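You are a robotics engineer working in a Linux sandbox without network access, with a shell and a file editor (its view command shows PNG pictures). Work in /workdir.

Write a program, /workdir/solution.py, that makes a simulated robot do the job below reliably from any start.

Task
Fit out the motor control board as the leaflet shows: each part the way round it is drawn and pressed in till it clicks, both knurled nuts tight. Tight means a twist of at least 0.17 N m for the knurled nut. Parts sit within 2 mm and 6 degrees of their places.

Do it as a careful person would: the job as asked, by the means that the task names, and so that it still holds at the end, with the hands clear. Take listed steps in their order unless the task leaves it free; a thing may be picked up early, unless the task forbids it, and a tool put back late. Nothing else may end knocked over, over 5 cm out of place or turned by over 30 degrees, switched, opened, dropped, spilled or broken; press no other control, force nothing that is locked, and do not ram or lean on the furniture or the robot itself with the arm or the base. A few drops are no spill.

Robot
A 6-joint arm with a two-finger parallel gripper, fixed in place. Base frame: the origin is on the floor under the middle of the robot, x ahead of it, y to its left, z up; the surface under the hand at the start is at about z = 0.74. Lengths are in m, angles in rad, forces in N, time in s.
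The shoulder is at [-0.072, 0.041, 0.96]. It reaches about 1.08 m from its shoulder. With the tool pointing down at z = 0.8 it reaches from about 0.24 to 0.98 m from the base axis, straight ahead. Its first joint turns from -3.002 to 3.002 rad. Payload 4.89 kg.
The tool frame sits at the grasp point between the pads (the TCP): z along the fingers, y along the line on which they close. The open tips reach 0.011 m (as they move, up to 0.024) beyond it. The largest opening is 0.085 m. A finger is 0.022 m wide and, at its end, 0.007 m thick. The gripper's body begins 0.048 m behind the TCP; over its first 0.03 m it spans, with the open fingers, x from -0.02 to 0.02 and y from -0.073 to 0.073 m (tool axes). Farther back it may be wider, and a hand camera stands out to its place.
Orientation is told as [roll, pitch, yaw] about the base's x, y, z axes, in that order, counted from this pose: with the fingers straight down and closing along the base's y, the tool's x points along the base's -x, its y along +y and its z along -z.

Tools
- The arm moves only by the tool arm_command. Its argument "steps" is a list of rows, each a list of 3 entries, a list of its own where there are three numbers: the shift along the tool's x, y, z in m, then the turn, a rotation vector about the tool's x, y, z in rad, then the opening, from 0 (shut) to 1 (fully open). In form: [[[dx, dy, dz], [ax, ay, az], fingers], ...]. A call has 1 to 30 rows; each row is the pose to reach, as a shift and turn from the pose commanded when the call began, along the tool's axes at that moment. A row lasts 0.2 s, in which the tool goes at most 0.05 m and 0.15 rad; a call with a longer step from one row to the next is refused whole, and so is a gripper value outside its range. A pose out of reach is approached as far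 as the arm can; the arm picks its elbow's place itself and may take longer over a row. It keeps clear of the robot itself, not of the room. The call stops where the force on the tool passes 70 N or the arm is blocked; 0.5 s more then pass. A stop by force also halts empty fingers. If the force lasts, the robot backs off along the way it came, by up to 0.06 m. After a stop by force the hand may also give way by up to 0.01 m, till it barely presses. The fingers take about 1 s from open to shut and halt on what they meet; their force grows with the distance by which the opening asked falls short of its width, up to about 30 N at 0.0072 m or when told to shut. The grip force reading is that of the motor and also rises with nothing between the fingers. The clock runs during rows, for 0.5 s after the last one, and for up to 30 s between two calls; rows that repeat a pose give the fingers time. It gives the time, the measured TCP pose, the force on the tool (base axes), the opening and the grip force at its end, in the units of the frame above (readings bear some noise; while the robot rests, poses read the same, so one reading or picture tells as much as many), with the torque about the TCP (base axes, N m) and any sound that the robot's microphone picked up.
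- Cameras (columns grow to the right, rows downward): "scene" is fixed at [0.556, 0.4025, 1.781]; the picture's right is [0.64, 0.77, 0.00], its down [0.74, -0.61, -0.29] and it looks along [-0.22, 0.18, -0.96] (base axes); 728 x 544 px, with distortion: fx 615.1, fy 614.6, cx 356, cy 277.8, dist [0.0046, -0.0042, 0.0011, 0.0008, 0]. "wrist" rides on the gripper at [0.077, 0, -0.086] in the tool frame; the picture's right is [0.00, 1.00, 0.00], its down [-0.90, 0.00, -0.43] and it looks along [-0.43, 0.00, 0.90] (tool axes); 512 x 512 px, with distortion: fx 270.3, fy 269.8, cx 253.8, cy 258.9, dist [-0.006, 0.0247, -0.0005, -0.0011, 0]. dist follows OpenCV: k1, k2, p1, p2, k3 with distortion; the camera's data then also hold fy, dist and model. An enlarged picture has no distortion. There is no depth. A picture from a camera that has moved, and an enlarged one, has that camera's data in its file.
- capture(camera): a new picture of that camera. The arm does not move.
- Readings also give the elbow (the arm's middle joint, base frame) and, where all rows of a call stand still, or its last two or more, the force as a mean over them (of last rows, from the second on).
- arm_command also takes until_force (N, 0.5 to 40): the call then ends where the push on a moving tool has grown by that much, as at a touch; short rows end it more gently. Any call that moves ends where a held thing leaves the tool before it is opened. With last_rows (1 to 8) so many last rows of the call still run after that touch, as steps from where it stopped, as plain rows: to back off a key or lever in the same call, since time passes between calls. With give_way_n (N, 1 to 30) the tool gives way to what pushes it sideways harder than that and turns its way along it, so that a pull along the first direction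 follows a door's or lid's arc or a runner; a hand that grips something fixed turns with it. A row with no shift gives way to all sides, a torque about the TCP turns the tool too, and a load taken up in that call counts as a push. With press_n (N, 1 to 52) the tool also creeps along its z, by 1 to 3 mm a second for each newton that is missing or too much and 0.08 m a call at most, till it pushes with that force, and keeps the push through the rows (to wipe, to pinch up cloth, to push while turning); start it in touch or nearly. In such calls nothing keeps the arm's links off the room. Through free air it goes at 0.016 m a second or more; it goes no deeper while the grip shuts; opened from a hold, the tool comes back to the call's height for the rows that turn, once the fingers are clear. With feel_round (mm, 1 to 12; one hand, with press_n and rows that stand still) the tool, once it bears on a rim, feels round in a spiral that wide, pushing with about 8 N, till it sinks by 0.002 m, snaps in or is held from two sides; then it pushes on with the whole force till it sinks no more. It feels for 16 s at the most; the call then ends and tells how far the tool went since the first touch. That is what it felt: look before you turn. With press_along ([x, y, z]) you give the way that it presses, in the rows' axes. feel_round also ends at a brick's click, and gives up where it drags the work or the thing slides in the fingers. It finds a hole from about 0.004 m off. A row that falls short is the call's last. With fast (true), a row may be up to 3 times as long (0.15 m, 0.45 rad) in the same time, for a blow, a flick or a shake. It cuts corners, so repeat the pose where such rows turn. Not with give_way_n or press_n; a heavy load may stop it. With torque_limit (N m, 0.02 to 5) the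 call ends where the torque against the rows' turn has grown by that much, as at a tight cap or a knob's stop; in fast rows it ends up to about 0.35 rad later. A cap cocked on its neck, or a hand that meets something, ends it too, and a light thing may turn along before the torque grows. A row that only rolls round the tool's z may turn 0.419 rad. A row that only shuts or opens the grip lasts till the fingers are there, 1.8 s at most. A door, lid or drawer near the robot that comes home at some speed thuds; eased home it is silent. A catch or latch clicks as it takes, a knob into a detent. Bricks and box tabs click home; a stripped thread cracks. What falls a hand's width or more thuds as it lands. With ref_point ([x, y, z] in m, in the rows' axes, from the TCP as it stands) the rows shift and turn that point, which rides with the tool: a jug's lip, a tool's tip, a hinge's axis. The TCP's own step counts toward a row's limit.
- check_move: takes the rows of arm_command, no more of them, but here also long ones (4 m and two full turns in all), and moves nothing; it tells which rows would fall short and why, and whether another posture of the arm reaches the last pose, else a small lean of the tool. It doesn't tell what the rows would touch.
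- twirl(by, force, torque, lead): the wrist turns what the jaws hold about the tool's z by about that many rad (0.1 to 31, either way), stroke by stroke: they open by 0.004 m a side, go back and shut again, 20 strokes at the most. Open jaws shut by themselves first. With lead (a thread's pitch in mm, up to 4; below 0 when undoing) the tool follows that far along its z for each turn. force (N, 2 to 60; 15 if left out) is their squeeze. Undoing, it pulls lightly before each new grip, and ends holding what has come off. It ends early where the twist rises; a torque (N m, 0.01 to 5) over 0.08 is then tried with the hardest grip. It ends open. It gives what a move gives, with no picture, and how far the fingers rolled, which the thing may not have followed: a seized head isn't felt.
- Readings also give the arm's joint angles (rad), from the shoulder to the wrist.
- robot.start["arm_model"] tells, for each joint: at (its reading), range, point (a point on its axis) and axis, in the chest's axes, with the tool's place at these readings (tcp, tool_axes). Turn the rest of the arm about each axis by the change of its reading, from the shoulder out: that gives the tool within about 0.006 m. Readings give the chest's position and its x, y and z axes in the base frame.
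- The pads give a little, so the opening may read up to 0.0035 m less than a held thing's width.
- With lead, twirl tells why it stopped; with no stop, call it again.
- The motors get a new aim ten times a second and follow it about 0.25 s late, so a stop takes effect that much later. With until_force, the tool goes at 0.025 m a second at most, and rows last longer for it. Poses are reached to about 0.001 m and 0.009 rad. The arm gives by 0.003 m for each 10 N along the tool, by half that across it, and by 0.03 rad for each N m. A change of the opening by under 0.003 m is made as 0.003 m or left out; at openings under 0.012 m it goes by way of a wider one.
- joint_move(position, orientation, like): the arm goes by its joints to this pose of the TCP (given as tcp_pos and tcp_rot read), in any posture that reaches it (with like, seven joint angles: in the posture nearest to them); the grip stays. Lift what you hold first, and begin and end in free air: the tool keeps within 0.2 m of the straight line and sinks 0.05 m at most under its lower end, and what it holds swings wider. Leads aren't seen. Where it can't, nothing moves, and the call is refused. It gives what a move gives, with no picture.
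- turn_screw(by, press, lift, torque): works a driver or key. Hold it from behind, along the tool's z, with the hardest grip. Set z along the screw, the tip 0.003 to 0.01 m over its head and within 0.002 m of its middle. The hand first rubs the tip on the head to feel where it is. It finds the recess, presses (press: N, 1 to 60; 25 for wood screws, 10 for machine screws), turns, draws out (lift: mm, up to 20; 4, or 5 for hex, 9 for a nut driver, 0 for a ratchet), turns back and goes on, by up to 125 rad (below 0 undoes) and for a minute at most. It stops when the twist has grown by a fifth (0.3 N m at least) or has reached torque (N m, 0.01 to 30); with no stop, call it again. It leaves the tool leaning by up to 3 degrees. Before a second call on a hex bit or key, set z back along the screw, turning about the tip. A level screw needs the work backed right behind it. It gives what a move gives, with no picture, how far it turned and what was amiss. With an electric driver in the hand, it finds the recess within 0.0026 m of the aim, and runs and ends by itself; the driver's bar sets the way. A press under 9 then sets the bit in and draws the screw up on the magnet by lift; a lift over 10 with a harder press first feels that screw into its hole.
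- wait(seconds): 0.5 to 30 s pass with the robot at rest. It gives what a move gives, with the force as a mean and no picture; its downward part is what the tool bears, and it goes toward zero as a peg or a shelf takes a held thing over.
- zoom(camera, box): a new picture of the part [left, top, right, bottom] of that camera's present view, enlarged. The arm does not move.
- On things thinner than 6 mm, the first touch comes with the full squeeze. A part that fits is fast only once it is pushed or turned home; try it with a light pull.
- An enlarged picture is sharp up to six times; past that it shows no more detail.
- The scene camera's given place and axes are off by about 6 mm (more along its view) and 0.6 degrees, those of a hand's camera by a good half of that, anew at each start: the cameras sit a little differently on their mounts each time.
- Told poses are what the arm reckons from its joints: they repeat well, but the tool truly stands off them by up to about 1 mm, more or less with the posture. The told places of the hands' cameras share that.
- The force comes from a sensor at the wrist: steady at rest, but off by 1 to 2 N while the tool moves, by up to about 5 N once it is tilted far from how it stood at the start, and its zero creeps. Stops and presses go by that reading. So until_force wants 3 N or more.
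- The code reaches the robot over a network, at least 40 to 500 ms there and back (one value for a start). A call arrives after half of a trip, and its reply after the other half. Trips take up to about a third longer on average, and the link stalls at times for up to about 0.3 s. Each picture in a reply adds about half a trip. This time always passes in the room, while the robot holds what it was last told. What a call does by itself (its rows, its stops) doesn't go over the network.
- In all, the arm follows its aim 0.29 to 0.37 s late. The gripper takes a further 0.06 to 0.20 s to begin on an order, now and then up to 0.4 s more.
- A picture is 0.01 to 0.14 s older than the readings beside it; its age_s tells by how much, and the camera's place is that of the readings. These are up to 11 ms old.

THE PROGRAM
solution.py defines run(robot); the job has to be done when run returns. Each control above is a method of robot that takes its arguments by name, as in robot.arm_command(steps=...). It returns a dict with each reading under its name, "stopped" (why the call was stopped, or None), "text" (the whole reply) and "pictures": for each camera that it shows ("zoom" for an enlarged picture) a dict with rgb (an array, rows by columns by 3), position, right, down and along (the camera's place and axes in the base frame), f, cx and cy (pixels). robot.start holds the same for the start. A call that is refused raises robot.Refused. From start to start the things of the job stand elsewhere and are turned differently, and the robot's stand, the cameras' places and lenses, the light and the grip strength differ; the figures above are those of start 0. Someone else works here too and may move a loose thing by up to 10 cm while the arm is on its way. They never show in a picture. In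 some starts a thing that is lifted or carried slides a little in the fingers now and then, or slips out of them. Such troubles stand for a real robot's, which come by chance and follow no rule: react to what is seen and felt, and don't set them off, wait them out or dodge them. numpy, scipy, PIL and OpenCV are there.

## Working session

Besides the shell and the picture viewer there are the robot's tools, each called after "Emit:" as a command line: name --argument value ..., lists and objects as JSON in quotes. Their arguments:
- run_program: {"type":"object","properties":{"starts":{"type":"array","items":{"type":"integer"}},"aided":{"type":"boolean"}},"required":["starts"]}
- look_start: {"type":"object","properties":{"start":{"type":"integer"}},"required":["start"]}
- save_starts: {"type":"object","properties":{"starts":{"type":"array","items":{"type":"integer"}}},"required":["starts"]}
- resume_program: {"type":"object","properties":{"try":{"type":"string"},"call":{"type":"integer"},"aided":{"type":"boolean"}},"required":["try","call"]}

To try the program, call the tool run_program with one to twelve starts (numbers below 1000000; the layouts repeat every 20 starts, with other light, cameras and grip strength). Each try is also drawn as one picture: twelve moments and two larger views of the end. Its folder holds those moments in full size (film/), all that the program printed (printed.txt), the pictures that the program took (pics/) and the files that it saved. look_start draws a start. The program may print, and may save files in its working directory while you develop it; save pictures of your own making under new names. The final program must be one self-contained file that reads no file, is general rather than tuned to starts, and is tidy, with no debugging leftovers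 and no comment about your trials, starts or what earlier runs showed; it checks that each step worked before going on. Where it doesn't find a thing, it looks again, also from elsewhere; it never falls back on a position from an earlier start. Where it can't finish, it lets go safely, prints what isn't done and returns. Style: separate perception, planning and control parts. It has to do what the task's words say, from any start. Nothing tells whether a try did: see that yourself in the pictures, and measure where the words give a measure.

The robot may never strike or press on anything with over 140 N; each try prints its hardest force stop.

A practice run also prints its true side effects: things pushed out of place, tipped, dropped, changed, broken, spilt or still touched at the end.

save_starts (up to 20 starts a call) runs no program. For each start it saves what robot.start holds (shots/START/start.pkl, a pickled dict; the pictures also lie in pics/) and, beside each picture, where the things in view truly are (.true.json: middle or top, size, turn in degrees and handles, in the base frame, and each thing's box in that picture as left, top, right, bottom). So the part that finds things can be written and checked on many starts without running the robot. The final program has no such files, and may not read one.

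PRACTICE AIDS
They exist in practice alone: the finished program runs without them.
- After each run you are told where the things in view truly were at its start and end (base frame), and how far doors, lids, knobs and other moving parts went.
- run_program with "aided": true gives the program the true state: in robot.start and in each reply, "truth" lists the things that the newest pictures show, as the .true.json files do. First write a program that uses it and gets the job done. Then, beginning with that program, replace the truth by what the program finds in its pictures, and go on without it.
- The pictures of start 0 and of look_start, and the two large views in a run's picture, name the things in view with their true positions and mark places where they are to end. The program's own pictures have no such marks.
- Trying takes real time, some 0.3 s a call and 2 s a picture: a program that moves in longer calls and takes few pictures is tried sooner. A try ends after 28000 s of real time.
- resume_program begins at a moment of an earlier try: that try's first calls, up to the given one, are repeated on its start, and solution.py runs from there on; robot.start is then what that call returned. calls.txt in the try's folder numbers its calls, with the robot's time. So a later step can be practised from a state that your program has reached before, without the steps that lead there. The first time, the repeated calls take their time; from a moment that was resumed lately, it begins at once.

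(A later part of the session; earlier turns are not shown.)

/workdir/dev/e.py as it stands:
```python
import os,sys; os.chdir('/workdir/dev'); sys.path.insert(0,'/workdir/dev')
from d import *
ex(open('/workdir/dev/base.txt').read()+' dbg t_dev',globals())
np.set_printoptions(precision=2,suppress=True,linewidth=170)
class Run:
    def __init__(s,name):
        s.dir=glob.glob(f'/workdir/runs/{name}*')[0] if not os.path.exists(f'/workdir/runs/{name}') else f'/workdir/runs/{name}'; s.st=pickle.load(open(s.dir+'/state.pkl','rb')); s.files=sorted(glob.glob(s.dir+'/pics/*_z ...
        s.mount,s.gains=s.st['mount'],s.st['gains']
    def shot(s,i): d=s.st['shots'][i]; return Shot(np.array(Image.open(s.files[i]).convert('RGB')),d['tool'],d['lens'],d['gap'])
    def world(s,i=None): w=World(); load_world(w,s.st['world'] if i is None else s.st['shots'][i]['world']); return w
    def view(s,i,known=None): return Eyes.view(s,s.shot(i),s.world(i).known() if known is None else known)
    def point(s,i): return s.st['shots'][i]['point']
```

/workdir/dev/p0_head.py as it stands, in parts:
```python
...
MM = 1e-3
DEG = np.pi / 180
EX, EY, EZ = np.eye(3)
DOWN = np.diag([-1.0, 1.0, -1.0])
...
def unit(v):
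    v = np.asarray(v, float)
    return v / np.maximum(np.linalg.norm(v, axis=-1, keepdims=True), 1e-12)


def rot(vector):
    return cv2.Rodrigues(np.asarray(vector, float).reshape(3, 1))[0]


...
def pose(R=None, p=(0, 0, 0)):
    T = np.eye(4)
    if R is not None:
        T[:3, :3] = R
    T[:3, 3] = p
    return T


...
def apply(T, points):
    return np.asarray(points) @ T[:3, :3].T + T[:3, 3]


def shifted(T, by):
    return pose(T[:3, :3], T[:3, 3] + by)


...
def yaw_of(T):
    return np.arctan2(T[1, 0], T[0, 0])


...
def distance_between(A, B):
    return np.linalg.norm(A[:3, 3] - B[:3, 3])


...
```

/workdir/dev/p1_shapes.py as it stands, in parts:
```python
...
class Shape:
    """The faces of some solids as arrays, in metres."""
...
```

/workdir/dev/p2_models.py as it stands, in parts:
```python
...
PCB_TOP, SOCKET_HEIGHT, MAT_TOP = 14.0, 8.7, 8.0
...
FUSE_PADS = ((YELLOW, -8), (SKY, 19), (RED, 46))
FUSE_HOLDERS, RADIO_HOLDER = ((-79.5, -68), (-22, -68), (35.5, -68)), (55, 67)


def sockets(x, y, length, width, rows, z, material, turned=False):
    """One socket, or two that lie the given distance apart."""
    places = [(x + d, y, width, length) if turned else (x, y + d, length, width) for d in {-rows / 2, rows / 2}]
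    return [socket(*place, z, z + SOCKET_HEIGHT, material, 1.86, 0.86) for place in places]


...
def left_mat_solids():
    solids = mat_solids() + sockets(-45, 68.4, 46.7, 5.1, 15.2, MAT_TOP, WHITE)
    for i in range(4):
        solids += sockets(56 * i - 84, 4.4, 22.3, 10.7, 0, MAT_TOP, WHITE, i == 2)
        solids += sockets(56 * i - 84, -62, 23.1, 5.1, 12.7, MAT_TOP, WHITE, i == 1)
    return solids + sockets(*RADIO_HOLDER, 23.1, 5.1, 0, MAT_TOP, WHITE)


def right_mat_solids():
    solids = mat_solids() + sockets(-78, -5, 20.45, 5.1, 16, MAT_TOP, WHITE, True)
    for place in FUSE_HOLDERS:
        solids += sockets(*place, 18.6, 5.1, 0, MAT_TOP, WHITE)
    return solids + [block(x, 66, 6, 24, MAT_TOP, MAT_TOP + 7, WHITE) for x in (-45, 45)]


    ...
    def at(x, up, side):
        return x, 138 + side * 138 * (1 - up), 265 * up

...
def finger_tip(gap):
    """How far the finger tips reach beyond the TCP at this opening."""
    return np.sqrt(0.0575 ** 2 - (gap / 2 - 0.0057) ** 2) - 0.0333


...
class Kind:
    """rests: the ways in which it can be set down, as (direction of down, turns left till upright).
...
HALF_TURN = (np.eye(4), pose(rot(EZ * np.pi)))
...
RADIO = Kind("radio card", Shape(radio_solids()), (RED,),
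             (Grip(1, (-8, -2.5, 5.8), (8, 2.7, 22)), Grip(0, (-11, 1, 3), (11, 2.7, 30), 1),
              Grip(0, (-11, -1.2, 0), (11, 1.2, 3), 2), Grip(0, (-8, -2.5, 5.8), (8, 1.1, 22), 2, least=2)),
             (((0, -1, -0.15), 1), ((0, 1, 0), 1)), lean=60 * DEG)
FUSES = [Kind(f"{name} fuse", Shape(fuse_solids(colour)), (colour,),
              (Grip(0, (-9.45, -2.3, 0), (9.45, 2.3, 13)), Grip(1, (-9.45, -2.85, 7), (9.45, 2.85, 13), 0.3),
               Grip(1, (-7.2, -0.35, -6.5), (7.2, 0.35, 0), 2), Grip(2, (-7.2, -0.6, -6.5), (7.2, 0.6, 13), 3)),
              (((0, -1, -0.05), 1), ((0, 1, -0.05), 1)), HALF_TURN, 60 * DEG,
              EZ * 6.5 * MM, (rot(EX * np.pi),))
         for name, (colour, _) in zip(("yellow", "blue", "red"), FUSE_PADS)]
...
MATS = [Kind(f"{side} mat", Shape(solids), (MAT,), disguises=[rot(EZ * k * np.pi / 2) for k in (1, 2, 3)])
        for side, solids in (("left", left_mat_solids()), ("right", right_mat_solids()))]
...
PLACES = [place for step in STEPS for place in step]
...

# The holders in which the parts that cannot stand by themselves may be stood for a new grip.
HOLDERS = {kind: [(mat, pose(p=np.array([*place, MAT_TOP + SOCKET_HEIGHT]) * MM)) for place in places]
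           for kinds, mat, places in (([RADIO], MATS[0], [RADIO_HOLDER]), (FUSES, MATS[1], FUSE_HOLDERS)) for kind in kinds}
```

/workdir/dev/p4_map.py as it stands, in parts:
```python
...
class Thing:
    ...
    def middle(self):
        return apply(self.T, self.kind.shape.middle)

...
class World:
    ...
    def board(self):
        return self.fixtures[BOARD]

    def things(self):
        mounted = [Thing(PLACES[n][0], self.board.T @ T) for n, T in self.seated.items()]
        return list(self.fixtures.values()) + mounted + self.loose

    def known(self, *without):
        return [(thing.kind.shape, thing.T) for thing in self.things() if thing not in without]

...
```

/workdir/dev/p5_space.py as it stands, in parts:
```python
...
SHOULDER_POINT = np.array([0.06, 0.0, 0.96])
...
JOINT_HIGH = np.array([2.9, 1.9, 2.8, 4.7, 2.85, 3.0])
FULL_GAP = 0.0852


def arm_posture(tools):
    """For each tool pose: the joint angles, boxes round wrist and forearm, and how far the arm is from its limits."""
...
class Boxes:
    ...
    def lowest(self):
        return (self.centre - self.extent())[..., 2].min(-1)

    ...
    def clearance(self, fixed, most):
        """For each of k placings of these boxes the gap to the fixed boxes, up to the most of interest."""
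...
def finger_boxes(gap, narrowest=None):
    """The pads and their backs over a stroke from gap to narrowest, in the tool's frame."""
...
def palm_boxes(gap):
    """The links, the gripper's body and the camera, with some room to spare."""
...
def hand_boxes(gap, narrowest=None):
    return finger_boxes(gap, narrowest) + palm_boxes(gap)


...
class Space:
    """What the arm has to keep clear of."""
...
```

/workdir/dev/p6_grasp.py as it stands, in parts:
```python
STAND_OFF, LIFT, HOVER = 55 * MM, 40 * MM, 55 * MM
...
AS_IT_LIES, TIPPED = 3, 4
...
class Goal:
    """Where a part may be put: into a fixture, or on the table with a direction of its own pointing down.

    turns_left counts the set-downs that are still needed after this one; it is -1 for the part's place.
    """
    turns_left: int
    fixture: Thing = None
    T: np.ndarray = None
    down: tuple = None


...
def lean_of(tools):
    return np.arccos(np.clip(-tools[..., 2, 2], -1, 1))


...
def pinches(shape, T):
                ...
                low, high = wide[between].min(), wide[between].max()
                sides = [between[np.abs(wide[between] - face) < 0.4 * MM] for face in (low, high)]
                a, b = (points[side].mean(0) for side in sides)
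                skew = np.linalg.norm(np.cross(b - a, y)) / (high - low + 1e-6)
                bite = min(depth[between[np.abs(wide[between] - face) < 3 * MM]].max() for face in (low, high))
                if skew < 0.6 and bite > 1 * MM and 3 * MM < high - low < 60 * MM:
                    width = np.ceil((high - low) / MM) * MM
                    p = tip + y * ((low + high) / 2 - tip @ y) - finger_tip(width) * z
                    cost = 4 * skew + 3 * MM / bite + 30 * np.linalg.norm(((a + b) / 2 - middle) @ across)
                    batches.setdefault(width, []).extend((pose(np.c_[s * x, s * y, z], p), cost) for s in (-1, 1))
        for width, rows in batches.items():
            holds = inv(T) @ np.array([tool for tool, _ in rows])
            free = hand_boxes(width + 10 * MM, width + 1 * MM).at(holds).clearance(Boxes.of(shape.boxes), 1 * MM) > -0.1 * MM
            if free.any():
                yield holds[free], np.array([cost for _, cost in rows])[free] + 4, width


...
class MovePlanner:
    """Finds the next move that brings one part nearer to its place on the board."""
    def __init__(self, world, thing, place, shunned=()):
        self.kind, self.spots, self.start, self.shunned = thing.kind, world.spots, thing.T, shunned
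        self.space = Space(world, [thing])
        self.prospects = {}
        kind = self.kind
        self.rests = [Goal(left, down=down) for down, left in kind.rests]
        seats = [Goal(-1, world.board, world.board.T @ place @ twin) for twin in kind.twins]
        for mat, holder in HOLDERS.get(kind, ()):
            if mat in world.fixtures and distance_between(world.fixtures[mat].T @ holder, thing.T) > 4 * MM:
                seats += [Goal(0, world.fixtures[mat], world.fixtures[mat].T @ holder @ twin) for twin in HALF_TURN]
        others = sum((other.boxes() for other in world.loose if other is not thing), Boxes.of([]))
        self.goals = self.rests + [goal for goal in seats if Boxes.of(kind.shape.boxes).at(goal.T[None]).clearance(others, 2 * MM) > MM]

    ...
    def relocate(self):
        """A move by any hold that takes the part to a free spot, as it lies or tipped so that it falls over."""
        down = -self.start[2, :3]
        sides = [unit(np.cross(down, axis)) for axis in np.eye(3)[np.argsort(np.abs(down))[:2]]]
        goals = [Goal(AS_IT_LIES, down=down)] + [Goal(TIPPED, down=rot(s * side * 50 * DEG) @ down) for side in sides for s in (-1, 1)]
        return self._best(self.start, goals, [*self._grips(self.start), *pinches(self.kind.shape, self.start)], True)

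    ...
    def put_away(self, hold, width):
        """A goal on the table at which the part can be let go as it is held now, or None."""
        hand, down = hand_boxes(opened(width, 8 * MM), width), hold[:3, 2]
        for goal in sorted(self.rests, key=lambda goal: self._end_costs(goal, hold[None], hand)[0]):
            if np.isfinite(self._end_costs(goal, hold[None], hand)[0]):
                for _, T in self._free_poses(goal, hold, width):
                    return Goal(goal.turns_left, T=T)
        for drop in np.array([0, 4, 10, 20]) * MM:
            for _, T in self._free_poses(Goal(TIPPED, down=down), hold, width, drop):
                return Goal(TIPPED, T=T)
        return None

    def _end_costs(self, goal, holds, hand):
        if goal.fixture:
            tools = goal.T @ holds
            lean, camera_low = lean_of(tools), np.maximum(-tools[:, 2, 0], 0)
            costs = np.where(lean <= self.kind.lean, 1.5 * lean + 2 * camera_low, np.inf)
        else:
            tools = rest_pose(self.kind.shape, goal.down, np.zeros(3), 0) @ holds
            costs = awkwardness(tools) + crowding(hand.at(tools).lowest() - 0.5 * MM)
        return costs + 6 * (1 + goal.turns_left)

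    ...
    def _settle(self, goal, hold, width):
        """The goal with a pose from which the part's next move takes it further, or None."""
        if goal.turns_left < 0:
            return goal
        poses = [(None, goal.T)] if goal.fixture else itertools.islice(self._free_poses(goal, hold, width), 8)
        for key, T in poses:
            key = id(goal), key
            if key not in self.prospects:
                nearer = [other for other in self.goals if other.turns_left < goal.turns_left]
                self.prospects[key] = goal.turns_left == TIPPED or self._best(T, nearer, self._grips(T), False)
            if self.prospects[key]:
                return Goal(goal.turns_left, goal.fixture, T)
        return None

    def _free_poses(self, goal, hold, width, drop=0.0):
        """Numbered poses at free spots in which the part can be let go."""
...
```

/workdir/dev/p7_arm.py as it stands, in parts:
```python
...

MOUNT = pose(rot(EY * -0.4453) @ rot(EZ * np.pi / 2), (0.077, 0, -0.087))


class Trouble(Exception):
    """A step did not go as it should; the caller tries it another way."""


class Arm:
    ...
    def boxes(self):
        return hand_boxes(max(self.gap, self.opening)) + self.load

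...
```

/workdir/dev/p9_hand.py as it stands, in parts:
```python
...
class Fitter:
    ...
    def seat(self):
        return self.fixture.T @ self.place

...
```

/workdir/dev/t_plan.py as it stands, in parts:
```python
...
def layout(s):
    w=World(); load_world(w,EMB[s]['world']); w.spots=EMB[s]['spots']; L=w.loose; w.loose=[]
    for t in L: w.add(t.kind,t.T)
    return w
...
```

View /tmp/a.png

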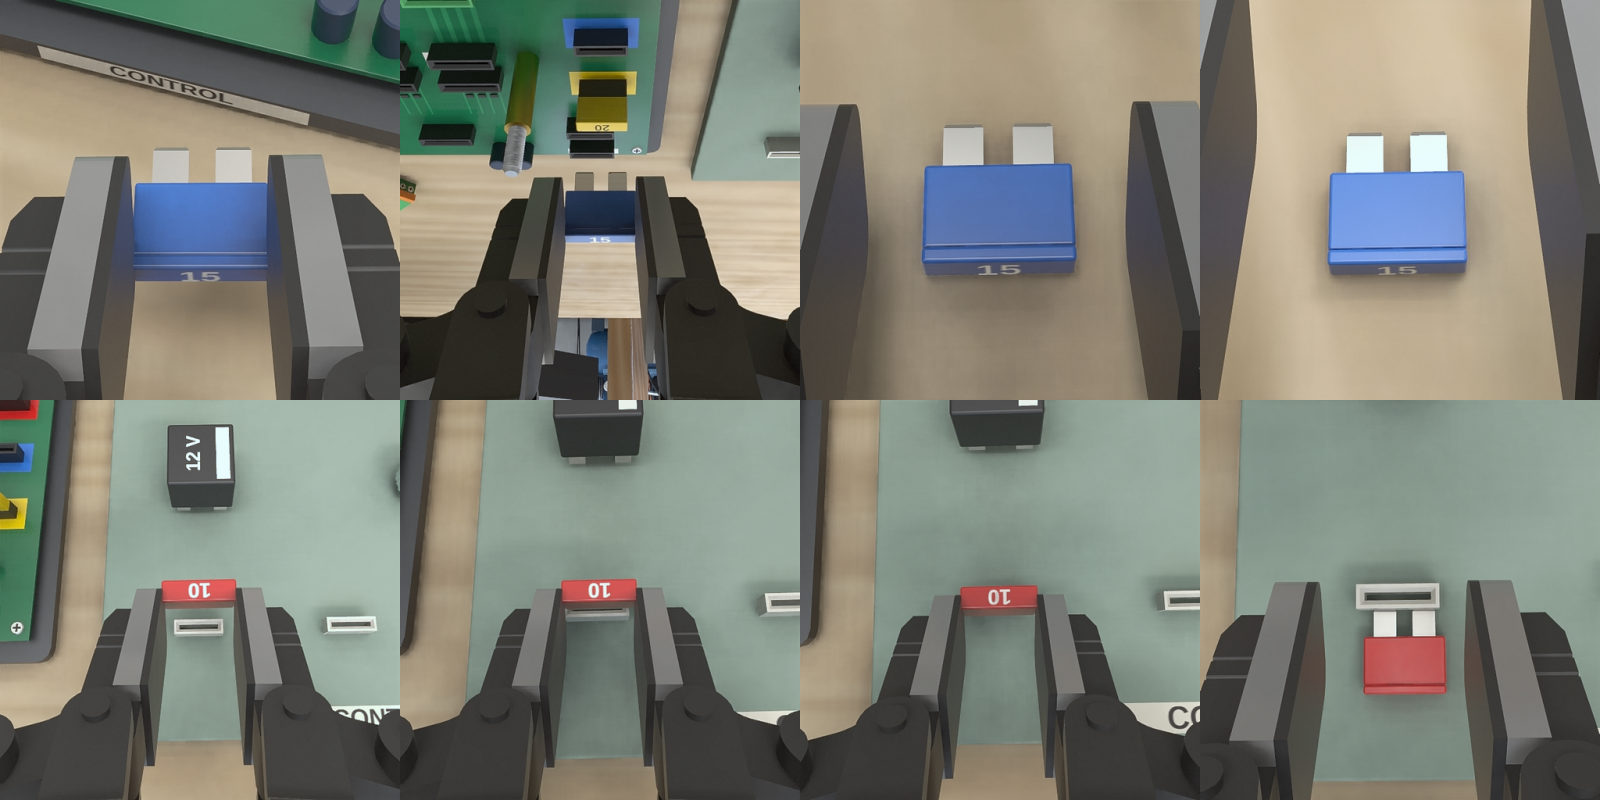

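```bash
cd /workdir/dev; mkdir -p old1; cp p*.py old1/; cat t_plan.py; cat t_mc.py; cat d.py
```

```text
exec(open('/workdir/dev/e.py').read())
from scipy.spatial import ConvexHull
EMB=pickle.load(open('embedded.pkl','rb'))
def way(w,A,B,boxes,tag,without=()):
    t0=time.time(); p=plan_way(Space(w),A,B,boxes)
    if p is None:
        sp=Space(w); print('      NO WAY',tag,A[:3,3],B[:3,3],'lean %.0f %.0f'%(lean_of(A)/DEG,lean_of(B)/DEG),'room',sp.room([A,B],boxes,.03)*1e3,*arm_posture(np.array([A,B]))[0],arm_posture(np.array([A,B]))[2]*1e3); return ''
    h=max(T[2,3] for T in p)-w.table
    return (' %s^%.0f'%(tag,h*1e3) if h>.15 else '')+(' SLOW%.0f'%(time.time()-t0) if time.time()-t0>2 else '')
def stable(kind):
    P=kind.shape.corners; H=ConvexHull(P); c=np.average(kind.shape.boxes.mean(1),0,np.prod(np.ptp(kind.shape.boxes,axis=1),1)); out=[]
    for eq in np.unique(np.round(H.equations,5),axis=0):
        n,d=eq[:3],eq[3]; q=c-(c@n+d)*n
        m=(H.equations[:,:3]@q+H.equations[:,3]); oth=H.equations[:,:3]@n<.9999
        if m.max()<2e-5 and not any(n@o>.98 for o in out): out.append(unit(n))
    return out
def fall(kind,T,w):
    d=-T[2,:3]; S=stable(kind); S=[x for x in S if x@d<.8 or True]; 
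    flat=[np.array(x[0],float) for x in kind.rests]; n=max(flat+[x for x in S if x@d>.9],key=lambda x:unit(x)@d)
    R=turn_onto(T[:3,:3]@unit(n),-EZ)@T[:3,:3]; m=apply(T,kind.shape.middle); U=pose(R,m-R@kind.shape.middle)
    return shifted(U,EZ*(w.table-apply(U,kind.shape.corners)[:,2].min()))
def fit_place(w,num,tool):
    kind,place=PLACES[num]; line_=kind.name.split()[0][:4]+':'; n=0
    for k in range(6):
        ps=[(MovePlanner(w,t,place),t) for t in w.loose if t.kind is kind]; t0=time.time()
        opts=[(p.plan(),t) for p,t in ps]; opts=[o for o in opts if o[0]] or [o for o in [(p.relocate(),t) for p,t in ps] if o[0]]
        if not opts:
            t=ps[0][1]; w.loose.remove(t); w.seated[num]=place; return line_+' NO PLAN %s down %s'%(t.middle,-t.T[2,:3]),n,tool
        m,t=min(opts,key=lambda o:o[0].cost); a,b=t.T@m.hold,m.goal.T@m.hold; n+=1
        line_+='[%s%.0f>%.0f%s c%.1f'%('' if m.opening-m.width>.009 else '!'*(1+(m.opening-m.width<.005)),np.sign(a[2,0])*lean_of(a)/DEG,np.sign(b[2,0])*lean_of(b)/DEG,'H' if m.goal.fixture and m.goal.turns_left==0 else {3:' RELOC',4:' RELOC-TIP'}.get(m.goal.turns_left,''),m.cost-6*(1+m.goal.turns_left))
        if time.time()-t0>4: line_+=' T%.0f'%(time.time()-t0)
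        line_+=way(w,tool,shifted(a,m.back*STAND_OFF),hand_boxes(m.opening),'to'); w.loose.remove(t)
        line_+=way(w,shifted(a,LIFT*EZ),shifted(b,(HOVER if m.goal.fixture else LIFT)*EZ),hand_boxes(m.width)+Boxes.of(kind.shape.boxes).at(inv(m.hold)),'carry')+']'
        tool=shifted(b,LIFT*EZ)
        if m.goal.turns_left<0: w.seated[num]=inv(w.board.T)@m.goal.T; return line_,n,tool
        w.add(kind,fall(kind,m.goal.T,w) if m.goal.turns_left==TIPPED else m.goal.T)
    return line_+' NO END',n,tool
def layout(s):
    w=World(); load_world(w,EMB[s]['world']); w.spots=EMB[s]['spots']; L=w.loose; w.loose=[]
    for t in L: w.add(t.kind,t.T)
    return w
if __name__=='__main__' and sys.argv[1:]:
  for s in map(int,sys.argv[1:]):
    w=layout(s); tool=pose(DOWN,[.5,.3,1.]); out=[]; T0=time.time(); N=0
    for num in range(len(PLACES)):
        l,n,tool=fit_place(w,num,tool); out.append(l); N+=n
    print(s,'%d moves %.0fs'%(N,time.time()-T0),' '.join(l for l in out if 'NO' in l or 'RELOC' in l or 'SLOW' in l or 'fuse' in l or l[:4] in ('yell','blue','red:')),flush=True)
import sys; args=sys.argv[1:]; sys.argv=sys.argv[:1]
exec(open('/workdir/dev/t_plan.py').read())
rng=np.random.default_rng(int(args[0])); nums=[int(a) for a in args[2:]] or [1,5,8,9,10,11,12,13,14,15]
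for it in range(int(args[1])):
    s=rng.integers(18); w=layout(s); num=nums[it%len(nums)]; kind=PLACES[num][0]
    for k in range(num):
        w.loose.remove([t for t in w.loose if t.kind is PLACES[k][0]][0]); w.seated[k]=PLACES[k][1]
    old=[t for t in w.loose if t.kind is kind]; w.loose=[t for t in w.loose if t.kind is not kind]
    S=stable(kind); sp=Space(w)
    while True:
        down=S[rng.integers(len(S))]; p=old[0].middle+np.r_[rng.uniform(-.08,.08,2),0]; ok=False
        for z in (0,8*MM):
            T=rest_pose(kind.shape,down,np.r_[p[:2],w.table+z],rng.uniform(0,7))
            over=any(np.all(np.abs(apply(inv(w.fixtures[m].T),p)[:2])<[.115,.105]) for m in MATS)
            if over==(z>0) and Boxes.of(kind.shape.boxes).at(shifted(T,.3*MM*EZ)[None]).clearance(sp.boxes,.01)[0]>0: ok=True; break
        if ok and np.hypot(*(p-SHOULDER_POINT)[:2])<1.0: break
    w.add(kind,T); l,n,_=fit_place(w,num,pose(DOWN,[.5,.3,1.]))
    if 'NO' in l or n>3 or 'SLOW' in l: print(s,'board',apply(inv(w.board.T),p)[:2]*1e3,'r %.2f'%np.hypot(*(p-SHOULDER_POINT)[:2]),'down',down,l,flush=True)
print('done')
import glob,json,time,sys
from u import *
def ex(names,g):
    for f in names.split(): exec(compile(open(f'/workdir/dev/{f}.py').read(),f,'exec'),g)
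def load9(run):
    log,tr=pickle.load(open(f'/workdir/runs/{run}/log.pkl','rb'))
    fs=sorted(glob.glob(f'/workdir/runs/{run}/pics/*_zoom.png')); assert len(fs)==len(log)
    for l,f in zip(log,fs): l['file']=f
    return log,tr
def rgb(l): return np.array(Image.open(l['file']).convert('RGB'))
np.set_printoptions(precision=2,suppress=True,linewidth=170)
```

```bash
cd /workdir/dev; python3 - <<'E'
import re
def sub(f,a,b,n=1):
    s=open(f).read(); assert s.count(a)>=1,(f,a); open(f,'w').write(s.replace(a,b) if n==0 else s.replace(a,b,n))
s=open('p2_models.py').read(); i=s.index('\n# The holders in which'); open('p2_models.py','w').write(s[:i])
sub('p2_models.py','FUSE_HOLDERS, RADIO_HOLDER = ((-79.5, -68), (-22, -68), (35.5, -68)), (55, 67)\n','')
sub('p2_models.py','sockets(*RADIO_HOLDER,','sockets(55, 67,')
sub('p2_models.py','''    for place in FUSE_HOLDERS:
        solids += sockets(*place, 18.6''','''    for x in (-79.5, -22, 35.5):
        solids += sockets(x, -68, 18.6''')
sub('p2_models.py','(((0, -1, -0.15), 1), ((0, 1, 0), 1))','(((0, -1, -0.15), 0), ((0, 1, 0), 0))')
sub('p2_models.py','(((0, -1, -0.05), 1), ((0, 1, -0.05), 1))','(((0, -1, -0.05), 0), ((0, 1, -0.05), 0))')
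sub('p7_arm.py','''MOUNT = pose(rot(EY * -0.4453) @ rot(EZ * np.pi / 2), (0.077, 0, -0.087))


''','')
sub('p7_arm.py','''======


class Trouble''' if False else '''======

class Trouble''','''======

class Trouble''')
sub('p5_space.py','FULL_GAP = 0.0852\n','FULL_GAP = 0.0852\nMOUNT = pose(rot(EY * -0.4453) @ rot(EZ * np.pi / 2), (0.077, 0, -0.087))\n')
f='p6_grasp.py'
sub(f,'''    """Where a part may be put: into a fixture, or on the table with a direction of its own pointing down.

    turns_left counts the set-downs that are still needed after this one; it is -1 for the part's place.
    """
    turns_left: int
    fixture: Thing = None
    T: np.ndarray = None
    down: tuple = None
''','''    """Where a part may be put: into its seat, or on the table with a direction of its own pointing down.

    turns_left counts the set-downs that are still needed after this one; it is -1 for the seat.
    """
    turns_left: int
    T: np.ndarray = None
    down: tuple = None

    @property
    def is_seat(self):
        return self.turns_left < 0
''')
sub(f,'''        seats = [Goal(-1, world.board, world.board.T @ place @ twin) for twin in kind.twins]
        for mat, holder in HOLDERS.get(kind, ()):
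            if mat in world.fixtures and distance_between(world.fixtures[mat].T @ holder, thing.T) > 4 * MM:
                seats += [Goal(0, world.fixtures[mat], world.fixtures[mat].T @ holder @ twin) for twin in HALF_TURN]
''','''        seats = [Goal(-1, world.board.T @ place @ twin) for twin in kind.twins]
''')
sub(f,'''        if goal.fixture:
            tools = goal.T @ holds
            lean, camera_low = lean_of(tools), np.maximum(-tools[:, 2, 0], 0)
            costs = np.where(lean <= self.kind.lean, 1.5 * lean + 2 * camera_low, np.inf)
''','''        if goal.is_seat:
            tools = goal.T @ holds
            lean, camera_low = lean_of(tools), np.maximum(-tools[:, 2, 0], 0)
            end_on = unit((holds @ MOUNT)[:, :3, 3] - self.kind.shape.middle)[:, 2] > np.cos(20 * DEG)
            costs = np.where((lean <= self.kind.lean) & ~end_on, 1.5 * lean + 2 * camera_low, np.inf)
''')
sub(f,'            if goal.fixture:\n                release','            if goal.is_seat:\n                release')
sub(f,'''        if goal.turns_left < 0:
            return goal
        poses = [(None, goal.T)] if goal.fixture else itertools.islice(self._free_poses(goal, hold, width), 8)
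        for key, T in poses:
''','''        if goal.is_seat:
            return goal
        for key, T in itertools.islice(self._free_poses(goal, hold, width), 8):
''')
sub(f,'return Goal(goal.turns_left, goal.fixture, T)','return Goal(goal.turns_left, T)')
sub(f,'Goal(goal.turns_left, T=T)','Goal(goal.turns_left, T)')
sub(f,'Goal(TIPPED, T=T)','Goal(TIPPED, T)')
sub(f,'cost = 4 * skew + 3 * MM / bite','cost = 6 * skew + 8 * MM / bite')
sub('t_plan.py',"'H' if m.goal.fixture and m.goal.turns_left==0 else ","")
sub('t_plan.py',"HOVER if m.goal.fixture","HOVER if m.goal.is_seat")
sub('t_plan.py',"or 'fuse' in l or l[:4] in ('yell','blue','red:'))","or (l[:4] in ('yell','blue','red:','radi') and l.count('[')>1))")
E
head -8 p7_arm.py; export OMP_NUM_THREADS=1; (python3 t_plan.py 0 1 2 3 4 5 6 7 8 > /tmp/o1 2>&1 & python3 t_plan.py 9 10 11 12 13 14 15 16 17 > /tmp/o2 2>&1; wait); cat /tmp/o1 /tmp/o2
```

```text
# ======================================================================================
# Control: the arm, the cameras and the order of the work.
# ======================================================================================

class Trouble(Exception):
    """A step did not go as it should; the caller tries it another way."""
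0 40 moves 38s blue:[-3>-3 RELOC c2.5][-2>-2 RELOC c2.8][-2>-2 RELOC c2.8][-2>-2 RELOC c2.8][-2>-2 RELOC c2.8][-2>-2 RELOC c2.8] NO END red:[2>2 RELOC c2.8][2>2 RELOC c2.8][2>2 RELOC c2.8][2>2 RELOC c2.8][2>2 RELOC c2.8][2>2 RELOC c2.8] NO END fan:[44>44 RELOC c9.2 carry^250][0>0 c0.6]
1 38 moves 32s yell:[-28>-28 c4.5 to^170 carry^170][-32>55 c5.2] blue:[-2>-2 RELOC c2.8][-2>-2 RELOC c2.8][-2>-2 RELOC c2.8][-2>-2 RELOC c2.8][-2>-2 RELOC c2.8][-2>-2 RELOC c2.8] NO END red:[-2>-2 RELOC c2.7][-2>-2 RELOC c2.7][-2>-2 RELOC c2.7][-2>-2 RELOC c2.7][-2>-2 RELOC c2.7][-2>-2 RELOC c2.7] NO END
2 41 moves 48s moto:[-46>4 RELOC-TIP c2.8 T11][-47>45 c2.4][0>0 c0.5] blue:[2>2 RELOC c2.4][-2>-2 RELOC c2.7][-2>-2 RELOC c2.7][-2>-2 RELOC c2.7][-2>-2 RELOC c2.7][-2>-2 RELOC c2.7] NO END red:[1>1 RELOC c2.2][1>1 RELOC c2.6][1>1 RELOC c2.6][1>1 RELOC c2.6][1>1 RELOC c2.6][1>1 RELOC c2.6] NO END
3 43 moves 39s moto:[-2>-2 RELOC c3.4][-48>55 c4.4][0>0 c0.5] blue:[3>3 RELOC c2.8][-2>-2 RELOC c2.8][-2>-2 RELOC c2.8][-2>-2 RELOC c2.8][-2>-2 RELOC c2.8][-2>-2 RELOC c2.8] NO END red:[-2>-2 RELOC c2.9][2>2 RELOC c2.8][2>2 RELOC c2.8][2>2 RELOC c2.8][2>2 RELOC c2.8][2>2 RELOC c2.8] NO END
4 31 moves 16s blue:[-28>-2 c3.1][52>-35 c5.8]
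5 38 moves 39s moto:[!8>8 RELOC c4.5][-43>60 c4.4][-0>0 c0.5] blue:[-40>10 RELOC-TIP c2.9 T9][57>-30 c6.9] red:[!-37>-37 RELOC c5.4][2>2 RELOC c2.8][2>2 RELOC c2.8][2>2 RELOC c2.8][2>2 RELOC c2.8][2>2 RELOC c2.8] NO END
6 38 moves 28s moto:[0>0 RELOC c1.2][35>-47 c2.8][53>-45 c3.6][0>0 c0.5] blue:[22>22 RELOC c10.1][61>-25 c5.8] red:[2>2 RELOC c2.7][2>2 RELOC c2.7][2>2 RELOC c2.7][2>2 RELOC c2.7][2>2 RELOC c2.7][2>2 RELOC c2.7] NO END
7 41 moves 42s blue:[-2>-2 RELOC c2.4][2>2 RELOC c2.7][2>2 RELOC c2.7][2>2 RELOC c2.7][2>2 RELOC c2.7][2>2 RELOC c2.7] NO END red:[-7>-7 RELOC c3.4][2>2 RELOC c2.8][2>2 RELOC c2.8][2>2 RELOC c2.8][2>2 RELOC c2.8][2>2 RELOC c2.8] NO END
8 31 moves 20s yell:[44>44 RELOC c13.3 carry^170][-32>55 c5.5]
9 31 moves 27s red:[44>44 RELOC c12.6 carry^170][1>1 RELOC c2.7][1>1 RELOC c2.7][1>1 RELOC c2.7][1>1 RELOC c2.7][1>1 RELOC c2.7] NO END
10 38 moves 30s blue:[-2>-2 RELOC c2.7][62>-25 c5.8] red:[2>2 RELOC c2.5][-2>-2 RELOC c2.7][-2>-2 RELOC c2.7][-2>-2 RELOC c2.7][-2>-2 RELOC c2.7][-2>-2 RELOC c2.7] NO END
11 38 moves 38s blue:[-2>-2 RELOC c2.8][-2>-2 RELOC c2.8][-2>-2 RELOC c2.8][-2>-2 RELOC c2.8][-2>-2 RELOC c2.8][-2>-2 RELOC c2.8] NO END red:[-44>-44 RELOC c12.3 to^170 carry^150][-2>-2 RELOC c2.7][-2>-2 RELOC c2.7][-2>-2 RELOC c2.7][-2>-2 RELOC c2.7][-2>-2 RELOC c2.7] NO END
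12 37 moves 29s moto:[12>12 RELOC c1.9][-43>60 c4.4][0>0 c0.5] blue:[2>2 c2.8][57>-30 c6.8] red:[3>3 RELOC c3.1][2>2 RELOC c2.7][2>2 RELOC c2.7][2>2 RELOC c2.7][2>2 RELOC c2.7][2>2 RELOC c2.7] NO END
13 37 moves 42s moto:[21>-29 RELOC-TIP c2.4 T15][57>-35 c2.4][-0>0 c0.5] blue:[2>2 c2.8][57>-30 c5.8] red:[-7>-7 RELOC c3.8][2>2 RELOC c2.7][2>2 RELOC c2.7][2>2 RELOC c2.7][2>2 RELOC c2.7][2>2 RELOC c2.7] NO END
14 41 moves 40s yell:[-22>-22 RELOC c10.3][-32>55 c5.6] blue:[-2>-2 RELOC c2.8][-2>-2 RELOC c2.8][-2>-2 RELOC c2.8][-2>-2 RELOC c2.8][-2>-2 RELOC c2.8][-2>-2 RELOC c2.8] NO END red:[!52>2 RELOC-TIP c4.3][-2>-2 RELOC c2.8][-2>-2 RELOC c2.8][-2>-2 RELOC c2.8][-2>-2 RELOC c2.8][-2>-2 RELOC c2.8] NO END
15 33 moves 19s blue:[-3>-3 c2.6][-32>55 c5.0]
16 39 moves 43s yell:[33>33 RELOC c9.8][57>-55 c7.6] blue:[40>-10 RELOC-TIP c2.4 T7][-2>-2 RELOC c2.8][-2>-2 RELOC c2.8][-2>-2 RELOC c2.8][-2>-2 RELOC c2.8][-2>-2 RELOC c2.8] NO END red:[-2>-2 RELOC c2.7][-2>-2 RELOC c2.7][-2>-2 RELOC c2.7][-2>-2 RELOC c2.7][-2>-2 RELOC c2.7][-2>-2 RELOC c2.7] NO END
17 42 moves 51s blue:[-2>-2 RELOC c2.8][-2>-2 RELOC c2.8][-2>-2 RELOC c2.8][-2>-2 RELOC c2.8][-2>-2 RELOC c2.8][-2>-2 RELOC c2.8] NO END red:[44>44 RELOC c12.3][2>2 RELOC c2.8][2>2 RELOC c2.8][2>2 RELOC c2.8][2>2 RELOC c2.8][2>2 RELOC c2.8] NO END
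```

```bash
cd /workdir/dev; cat > /tmp/w.py <<'E'
import sys; sys.argv=sys.argv[:1]
exec(open('/workdir/dev/t_plan.py').read())
for s in (0,2,7,13):
  w=layout(s); print('layout',s,w.board.T[:3,3],yaw_of(w.board.T)/DEG)
  for k in range(10):
    w.loose.remove([t for t in w.loose if t.kind is PLACES[k][0]][0]); w.seated[k]=PLACES[k][1]
  for num in (10,11,12):
    kind,place=PLACES[num]; sp=Space(w); out=[]
    for side in (1,-1):
      for lean in (-45,-35,-28,-22,25,35,45,55,60):
        # hand leans toward side*y of the board
        R=w.board.T[:3,:3]@rot(EZ*np.pi/2*(-side*np.sign(lean)))@rot(EY*lean*DEG*-1)@DOWN
        if np.sign(R[2,0])!=np.sign(lean): R=w.board.T[:3,:3]@rot(EZ*np.pi/2*(-side*np.sign(lean)))@rot(EY*lean*DEG)@DOWN
        tip=apply(w.board.T@place,[0,0,.008]); T=pose(R,tip-R[:,2]*(finger_tip(.019)-.006))
        sd=int(np.sign(-(w.board.T[:3,:3].T@R[:,2])[1]))
        Ts=np.array([T,shifted(T,HOVER*EZ)]); j,arm,sl=arm_posture(Ts)
        hb=hand_boxes(.024,.019); 
        out.append('%s%d:%s'%('+' if sd>0 else '-',lean,'/'.join('%.0f'%(x*1e3) for x in (sl.min(),finger_boxes(.024,.019).at(Ts).clearance(sp.boxes,.02).min(),palm_boxes(.024).at(Ts).clearance(sp.boxes,.02).min(),arm.clearance(sp.boxes,.02).min()))))
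    print('  ',num,' '.join(o.replace('(','').replace(' ','y ',0) for o in out))
E
OMP_NUM_THREADS=1 python3 /tmp/w.py
```

```text
layout 0 [0.31 0.69 0.74] -0.09471056542358226
   10 --45:73/0/15/20 --35:76/0/15/20 --28:77/0/12/20 --22:76/0/9/20 -25:54/0/11/20 -35:53/0/15/20 -45:50/0/15/20 -55:44/0/14/20 -60:39/0/11/20 +-45:-35/-11/-4/-25 +-35:5/-10/-6/20 +-28:34/-10/-6/20 +-22:39/-9/-6/20 +25:47/-10/-6/20 +35:5/-10/-6/20 +45:-35/-11/-4/-25 +55:-73/-11/-41/-69 +60:-91/-11/-63/-88
   11 --45:73/-11/-4/20 --35:76/-10/-5/20 --28:76/-10/-6/20 --22:76/-10/-6/20 -25:51/-10/-6/20 -35:50/-10/-5/20 -45:47/-11/-4/20 -55:41/-11/-4/20 -60:36/-11/-4/20 +-45:-61/0/-20/-49 +-35:-20/0/1/-0 +-28:9/0/10/20 +-22:35/0/8/20 +25:22/0/10/20 +35:-20/0/6/-0 +45:-61/0/-18/-49 +55:-99/0/-65/-92 +60:-116/0/-87/-112
   12 --45:73/0/-12/20 --35:75/0/-4/20 --28:76/0/2/20 --22:75/0/7/20 -25:49/0/4/20 -35:48/0/-4/20 -45:44/0/-12/20 -55:38/-2/-16/20 -60:33/-3/-15/20 +-45:-87/0/-44/-73 +-35:-46/0/-23/-24 +-28:-16/0/-7/13 +-22:10/0/4/20 +25:-3/0/19/20 +35:-46/0/10/-24 +45:-87/0/-41/-73 +55:-125/0/-89/-116 +60:-142/0/-111/-135
layout 2 [0.64 0.33 0.74] -90.0034074354632
   10 --45:60/0/13/20 --35:66/0/15/20 --28:69/0/12/20 --22:69/0/9/20 -25:9/0/11/20 -35:8/0/15/20 -45:7/0/15/20 -55:4/0/14/20 -60:2/0/11/20 +-45:-3/-11/-4/-19 +-35:-0/-10/-6/20 +-28:1/-10/-6/20 +-22:3/-9/-6/20 +25:67/-10/-6/20 +35:67/-10/-6/20 +45:67/-11/-4/-19 +55:52/-11/-45/-64 +60:35/-11/-67/-84
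   11 --45:67/-11/-4/20 --35:69/-10/-5/20 --28:69/-10/-6/20 --22:69/-10/-6/20 -25:8/-10/-6/20 -35:7/-10/-5/20 -45:6/-11/-4/20 -55:3/-11/-4/20 -60:1/-11/-4/20 +-45:-3/0/-23/-43 +-35:-1/0/-2/7 +-28:1/0/10/20 +-22:2/0/8/20 +25:67/0/10/20 +35:67/0/6/7 +45:64/0/-22/-43 +55:26/0/-69/-87 +60:9/0/-91/-107
   12 --45:68/0/-12/20 --35:69/0/-4/20 --28:69/0/2/20 --22:69/0/7/20 -25:7/0/4/20 -35:6/0/-4/20 -45:5/0/-12/20 -55:2/-2/-16/20 -60:0/-3/-15/15 +-45:-4/0/-47/-66 +-35:-1/0/-26/-17 +-28:0/0/-10/20 +-22:1/0/1/20 +25:67/0/19/20 +35:67/0/6/-17 +45:38/0/-45/-66 +55:0/0/-93/-111 +60:-17/0/-115/-131
layout 7 [ 0.8  -0.02  0.74] -89.16471862718964
   10 --45:69/0/15/20 --35:70/0/15/20 --28:71/0/12/20 --22:70/0/9/20 -25:21/0/11/20 -35:20/0/15/20 -45:18/0/15/20 -55:14/0/14/20 -60:11/0/11/20 +-45:-33/-11/-12/-36 +-35:8/-10/-6/13 +-28:11/-10/-6/20 +-22:13/-9/-6/20 +25:55/-10/-6/20 +35:10/-10/-6/13 +45:-33/-11/-11/-36 +55:-73/-11/-58/-80 +60:-91/-11/-80/-100
   11 --45:69/-11/-4/20 --35:70/-10/-5/20 --28:70/-10/-6/20 --22:70/-10/-6/20 -25:20/-10/-6/20 -35:19/-10/-5/20 -45:16/-11/-4/20 -55:12/-11/-4/20 -60:10/-11/-4/20 +-45:-60/0/-36/-60 +-35:-17/0/-16/-11 +-28:10/0/1/20 +-22:12/0/8/20 +25:29/0/10/20 +35:-17/0/6/-11 +45:-60/0/-35/-60 +55:-100/0/-82/-104 +60:-118/0/-104/-124
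   12 --45:69/0/-12/20 --35:70/0/-4/20 --28:70/0/2/20 --22:70/0/7/20 -25:18/0/4/20 -35:17/0/-4/20 -45:15/0/-12/20 -55:11/-2/-16/20 -60:8/-3/-15/20 +-45:-87/0/-60/-84 +-35:-44/0/-40/-35 +-28:-12/0/-23/1 +-22:11/0/-12/20 +25:2/0/19/13 +35:-44/0/-7/-35 +45:-87/0/-59/-84 +55:-127/0/-106/-128 +60:-145/0/-128/-148
layout 13 [0.71 0.26 0.74] -44.94850702730362
   10 --45:68/0/15/20 --35:78/0/15/20 --28:78/0/12/20 --22:77/0/9/20 -25:61/0/11/20 -35:61/0/15/20 -45:58/0/15/20 -55:52/0/14/20 -60:48/0/11/20 +-45:-1/-11/-4/-25 +-35:35/-10/-6/20 +-28:40/-10/-6/20 +-22:44/-9/-6/20 +25:54/-10/-6/20 +35:38/-10/-6/20 +45:-1/-11/-4/-25 +55:-38/-11/-40/-68 +60:-56/-11/-62/-87
   11 --45:70/-11/-4/20 --35:77/-10/-5/20 --28:78/-10/-6/20 --22:77/-10/-6/20 -25:58/-10/-6/20 -35:57/-10/-5/20 -45:55/-11/-4/20 -55:48/-11/-4/20 -60:44/-11/-4/20 +-45:-26/0/-18/-49 +-35:13/0/3/0 +-28:38/0/10/20 +-22:42/0/8/20 +25:55/0/10/20 +35:13/0/6/0 +45:-26/0/-16/-49 +55:-64/0/-64/-92 +60:-81/0/-86/-111
   12 --45:72/0/-12/20 --35:77/0/-4/20 --28:77/0/2/20 --22:76/0/7/20 -25:55/0/4/20 -35:54/0/-4/20 -45:51/0/-12/20 -55:45/-2/-16/20 -60:40/-3/-15/20 +-45:-52/0/-42/-72 +-35:-12/0/-21/-24 +-28:17/0/-5/13 +-22:40/0/6/20 +25:30/0/19/20 +35:-12/0/11/-24 +45:-52/0/-40/-72 +55:-89/0/-88/-115 +60:-107/0/-109/-135
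```

```bash
cd /workdir/dev; cp old1/p2_models.py old1/p6_grasp.py .; git -C /workdir status >/dev/null 2>&1; python3 - <<'E'
def sub(f,a,b,n=1):
    s=open(f).read(); assert s.count(a)>=1,(f,a); open(f,'w').write(s.replace(a,b) if n==0 else s.replace(a,b,n))
s=open('p2_models.py').read(); i=s.index('\n# The holders in which')
open('p2_models.py','w').write(s[:i]+'''
# The holders on the mats in which a thin part can be stood for a new grip, as (holder, mat, place on the mat).
HOLDERS = {kind: [(Kind("holder", Shape(sockets(0, 0, length, 5.1, 0, -SOCKET_HEIGHT, WHITE))), mat,
                   pose(p=np.array([*place, MAT_TOP + SOCKET_HEIGHT]) * MM)) for place in places]
           for kinds, length, mat, places in (([RADIO], 23.1, MATS[0], [RADIO_HOLDER]), (FUSES, 18.6, MATS[1], FUSE_HOLDERS))
           for kind in kinds}
''')
f='p6_grasp.py'
sub(f,'''        for mat, holder in HOLDERS.get(kind, ()):
            if mat in world.fixtures and distance_between(world.fixtures[mat].T @ holder, thing.T) > 4 * MM:
                seats += [Goal(0, world.fixtures[mat], world.fixtures[mat].T @ holder @ twin) for twin in HALF_TURN]
''','''        for holder in world.holders(kind):
            if distance_between(holder.T, thing.T) > 4 * MM:
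                seats += [Goal(0, holder, holder.T @ twin) for twin in HALF_TURN]
''')
sub(f,'''            costs = np.where(lean <= self.kind.lean, 1.5 * lean + 2 * camera_low, np.inf)
''','''            steepness = unit((holds @ MOUNT)[:, :3, 3] - self.kind.shape.middle)[:, 2]
            costs = 1.5 * lean + 2 * camera_low + 15 * np.maximum(steepness - np.cos(32 * DEG), 0)
            costs = np.where((lean <= self.kind.lean) & (steepness < np.cos(20 * DEG)), costs, np.inf)
''')
sub(f,'cost = 4 * skew + 3 * MM / bite','cost = 6 * skew + 8 * MM / bite')
sub('p4_map.py','''    def known(self''','''    def holders(self, kind):
        return [Thing(holder, self.fixtures[mat].T @ T) for holder, mat, T in HOLDERS.get(kind, ()) if mat in self.fixtures]

    def known(self''')
sub('t_plan.py',"{3:' RELOC'","'H' if m.goal.fixture and m.goal.turns_left==0 else {3:' RELOC'")
sub('t_plan.py',"HOVER if m.goal.is_seat","HOVER if m.goal.fixture")
sub('t_plan.py',"or (l[:4] in ('yell','blue','red:','radi') and l.count('[')>1))","or (l[:4] in ('yell','blue','red:','radi')))")
sub('p7_arm.py','======\n\nclass Trouble','======\n\nclass Trouble')
E
export OMP_NUM_THREADS=1; (python3 t_plan.py 0 1 2 3 4 5 6 7 8 > /tmp/o1 2>&1 & python3 t_plan.py 9 10 11 12 13 14 15 16 17 > /tmp/o2 2>&1; wait); cat /tmp/o1 /tmp/o2 | sed 's/ to^[0-9]*//g; s/ carry^[0-9]*//g; s/radi:\[0>0 c[0-9.]*\]//; s/ c[0-9.]*\]/]/g'
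```

```text
0 32 moves 15s  yell:[52>-35] blue:[42>-45H][0>0] red:[-32>55H][0>0] fan:[44>44 RELOC][0>0]
1 30 moves 13s radi:[-0>0] yell:[-28>-28][-32>55] blue:[52>-35H][-0>0] red:[52>-35H][-0>0]
2 35 moves 26s moto:[-46>4 RELOC-TIP c2.8 T10][-47>45][0>0]  yell:[47>-40] blue:[-2>-2][52>-35H][-0>0] red:[1>2][42>-45H][0>0]
3 35 moves 17s moto:[-2>-2 RELOC][-48>55][0>0]  yell:[52>-35] blue:[52>-35H][0>0] red:[52>-35H][-0>0]
4 31 moves 15s radi:[10>10] yell:[52>-35] blue:[-28>-2][52>-35] red:[52>-35]
5 35 moves 25s moto:[!8>8 RELOC][-43>60][-0>0] radi:[-0>0] yell:[52>-35] blue:[-40>10 RELOC-TIP c2.9 T8][57>-30] red:[!-37>-37][52>-35H][0>0]
6 34 moves 17s moto:[0>0 RELOC][35>-47][53>-45][0>0] radi:[-0>0] yell:[47>-40] blue:[22>22 RELOC][61>-25] red:[52>-35H][-0>0]
7 33 moves 18s  yell:[47>-40] blue:[52>-35H][-0>0] red:[52>-35H][0>0]
8 31 moves 20s radi:[-0>0] yell:[44>44 RELOC][-27>60] blue:[51>-35] red:[51>-35]
9 28 moves 17s  yell:[!!57>-30] blue:[57>-30] red:[44>44 RELOC][46>-40H][0>0]
10 35 moves 17s  yell:[48>-40] blue:[!37>-50H][-0>0] red:[2>2][52>-35H][-0>0]
11 31 moves 16s radi:[-0>0] yell:[52>-35] blue:[52>-35H][0>0] red:[-44>-44 RELOC][52>-35H][-0>0]
12 34 moves 15s moto:[12>12 RELOC][-43>60][0>0] radi:[-0>0] yell:[47>-40] blue:[52>-35H][0>0] red:[-3>-3][57>-30H][0>0]
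13 34 moves 28s moto:[21>-29 RELOC-TIP c2.4 T15][57>-35][-0>0]  yell:[52>-35] blue:[37>-50H][0>0] red:[-7>-7][52>-35H][-0>0]
14 34 moves 17s  yell:[-22>-22 RELOC][47>-40] blue:[53>-35H][0>0] red:[!52>2 RELOC-TIP][52>-35H][-0>0]
15 33 moves 19s  yell:[44>-25] blue:[-3>-3][52>-35] red:[47>-40]
16 32 moves 23s  yell:[33>33 RELOC][57>-55] blue:[40>-10 RELOC-TIP c2.4 T7][52>-35H][-0>0] red:[52>-35H][-0>0]
17 35 moves 22s radi:[-0>0] yell:[47>-40] blue:[52>-35H][-0>0] red:[44>44 RELOC][52>-35H][0>0]
```

```bash
cd /workdir/dev; cat > /tmp/w.py <<'E'
import sys; sys.argv=sys.argv[:1]
exec(open('/workdir/dev/t_plan.py').read())
for s,num in ((0,14),(6,11),(8,10),(9,12),(11,12),(14,10),(16,10),(17,12),(5,11),(14,12),(16,11)):
  w=layout(s)
  for k in range(num):
    w.loose.remove([t for t in w.loose if t.kind is PLACES[k][0]][0]); w.seated[k]=PLACES[k][1]
  kind,place=PLACES[num]; t=[t for t in w.loose if t.kind is kind][0]; r=(t.middle-SHOULDER_POINT)*[1,1,0]
  near=sorted([(t.boxes().at(np.eye(4)[None]).clearance(o.boxes(),.2)[0]*1e3,o.kind.name) for o in w.things() if o is not t])[:2]
  m=MovePlanner(w,t,place).relocate(); tool=t.T@m.hold; tip=apply(m.hold,finger_tip(m.width)*EZ)
  print(s,kind.name,'r %.3f'%np.linalg.norm(r),'z %.0f'%((t.middle[2]-w.table)*1e3),'x.rad %.2f'%(t.T[:3,0]@unit(r)),'down',-t.T[2,:3],[('%.0f'%a,b) for a,b in near],'| y in part',m.hold[:3,1],'lean %.0f'%(lean_of(tool)/DEG),'w',m.width*1e3,'tip',tip*1e3,'low %.1f'%((finger_boxes(m.width).at(tool).lowest()-apply(t.T,kind.shape.corners)[:,2].min())*1e3),'c%.1f'%(m.cost-24))
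E
OMP_NUM_THREADS=1 python3 /tmp/w.py
```

```text
0 fan bridge r 1.059 z 8 x.rad -0.57 down [ 0.  0. -1.] [('12', 'right mat'), ('54', 'leaflet')] | y in part [0.68 0.73 0.  ] lean 44 w 47.0 tip [ 3.33 -2.51 16.51] low 9.0 c9.2
6 blue fuse r 0.537 z 2 x.rad 0.78 down [-0.    1.   -0.06] [('2', 'right mat'), ('32', 'knurled nut')] | y in part [0.65 0.05 0.75] lean 22 w 9.000000000000002 tip [-15.17  -3.28  17.25] low 2.5 c10.1
8 yellow fuse r 0.957 z 3 x.rad -0.73 down [ 0.01  1.   -0.06] [('15', 'leaflet'), ('60', 'right mat')] | y in part [-0.36  0.06  0.93] lean 44 w 15.0 tip [-0.62 -7.56  4.29] low 2.5 c13.3
9 red fuse r 0.972 z 2 x.rad 0.25 down [ 0.   -1.   -0.06] [('35', 'leaflet'), ('70', 'fan bridge')] | y in part [ 0.58  0.05 -0.81] lean 44 w 16.0 tip [-12.84   7.79   0.87] low 2.5 c12.6
11 red fuse r 0.933 z 2 x.rad 0.69 down [-0.    1.   -0.05] [('19', 'leaflet'), ('100', 'right mat')] | y in part [-0.55  0.04  0.83] lean 44 w 16.0 tip [ 0.41 -7.36  9.98] low 2.5 c12.3
14 yellow fuse r 0.991 z 11 x.rad -0.91 down [ 0.02 -1.   -0.06] [('1', 'right mat'), ('34', 'fan bridge')] | y in part [ 0.03 -0.06  1.  ] lean 22 w 14.0 tip [-17.59   3.57   6.95] low 2.5 c10.3
16 yellow fuse r 1.027 z 6 x.rad -0.66 down [ 0.   -0.93  0.38] [('1', 'right mat'), ('28', 'fan bridge')] | y in part [-0.99 -0.06 -0.14] lean 33 w 20.0 tip [-1.    6.58  6.29] low 5.3 c9.8
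17 red fuse r 0.995 z 2 x.rad -0.11 down [ 0.01 -1.   -0.05] [('25', 'leaflet'), ('48', 'right mat')] | y in part [ 0.5   0.05 -0.87] lean 44 w 16.0 tip [-12.79   7.67   2.03] low 2.5 c12.3
5 blue fuse r 0.703 z 10 x.rad -0.71 down [-0.   -0.01  1.  ] [('4', 'board'), ('6', 'right mat')] | y in part [1. 0. 0.] lean 40 w 18.9 tip [ 0.    6.37 -1.46] low 7.4 c8.9
14 red fuse r 1.020 z 2 x.rad 0.54 down [-0.    1.   -0.04] [('36', 'leaflet'), ('60', 'right mat')] | y in part [1. 0. 0.] lean 52 w 18.9 tip [ 0.   -6.68  8.86] low 0.7 c10.3
16 blue fuse r 0.790 z 10 x.rad 0.90 down [0. 0. 1.] [('2', 'board'), ('11', 'right mat')] | y in part [1. 0. 0.] lean 40 w 18.9 tip [ 0.   -2.42  3.16] low 2.7 c8.4
```

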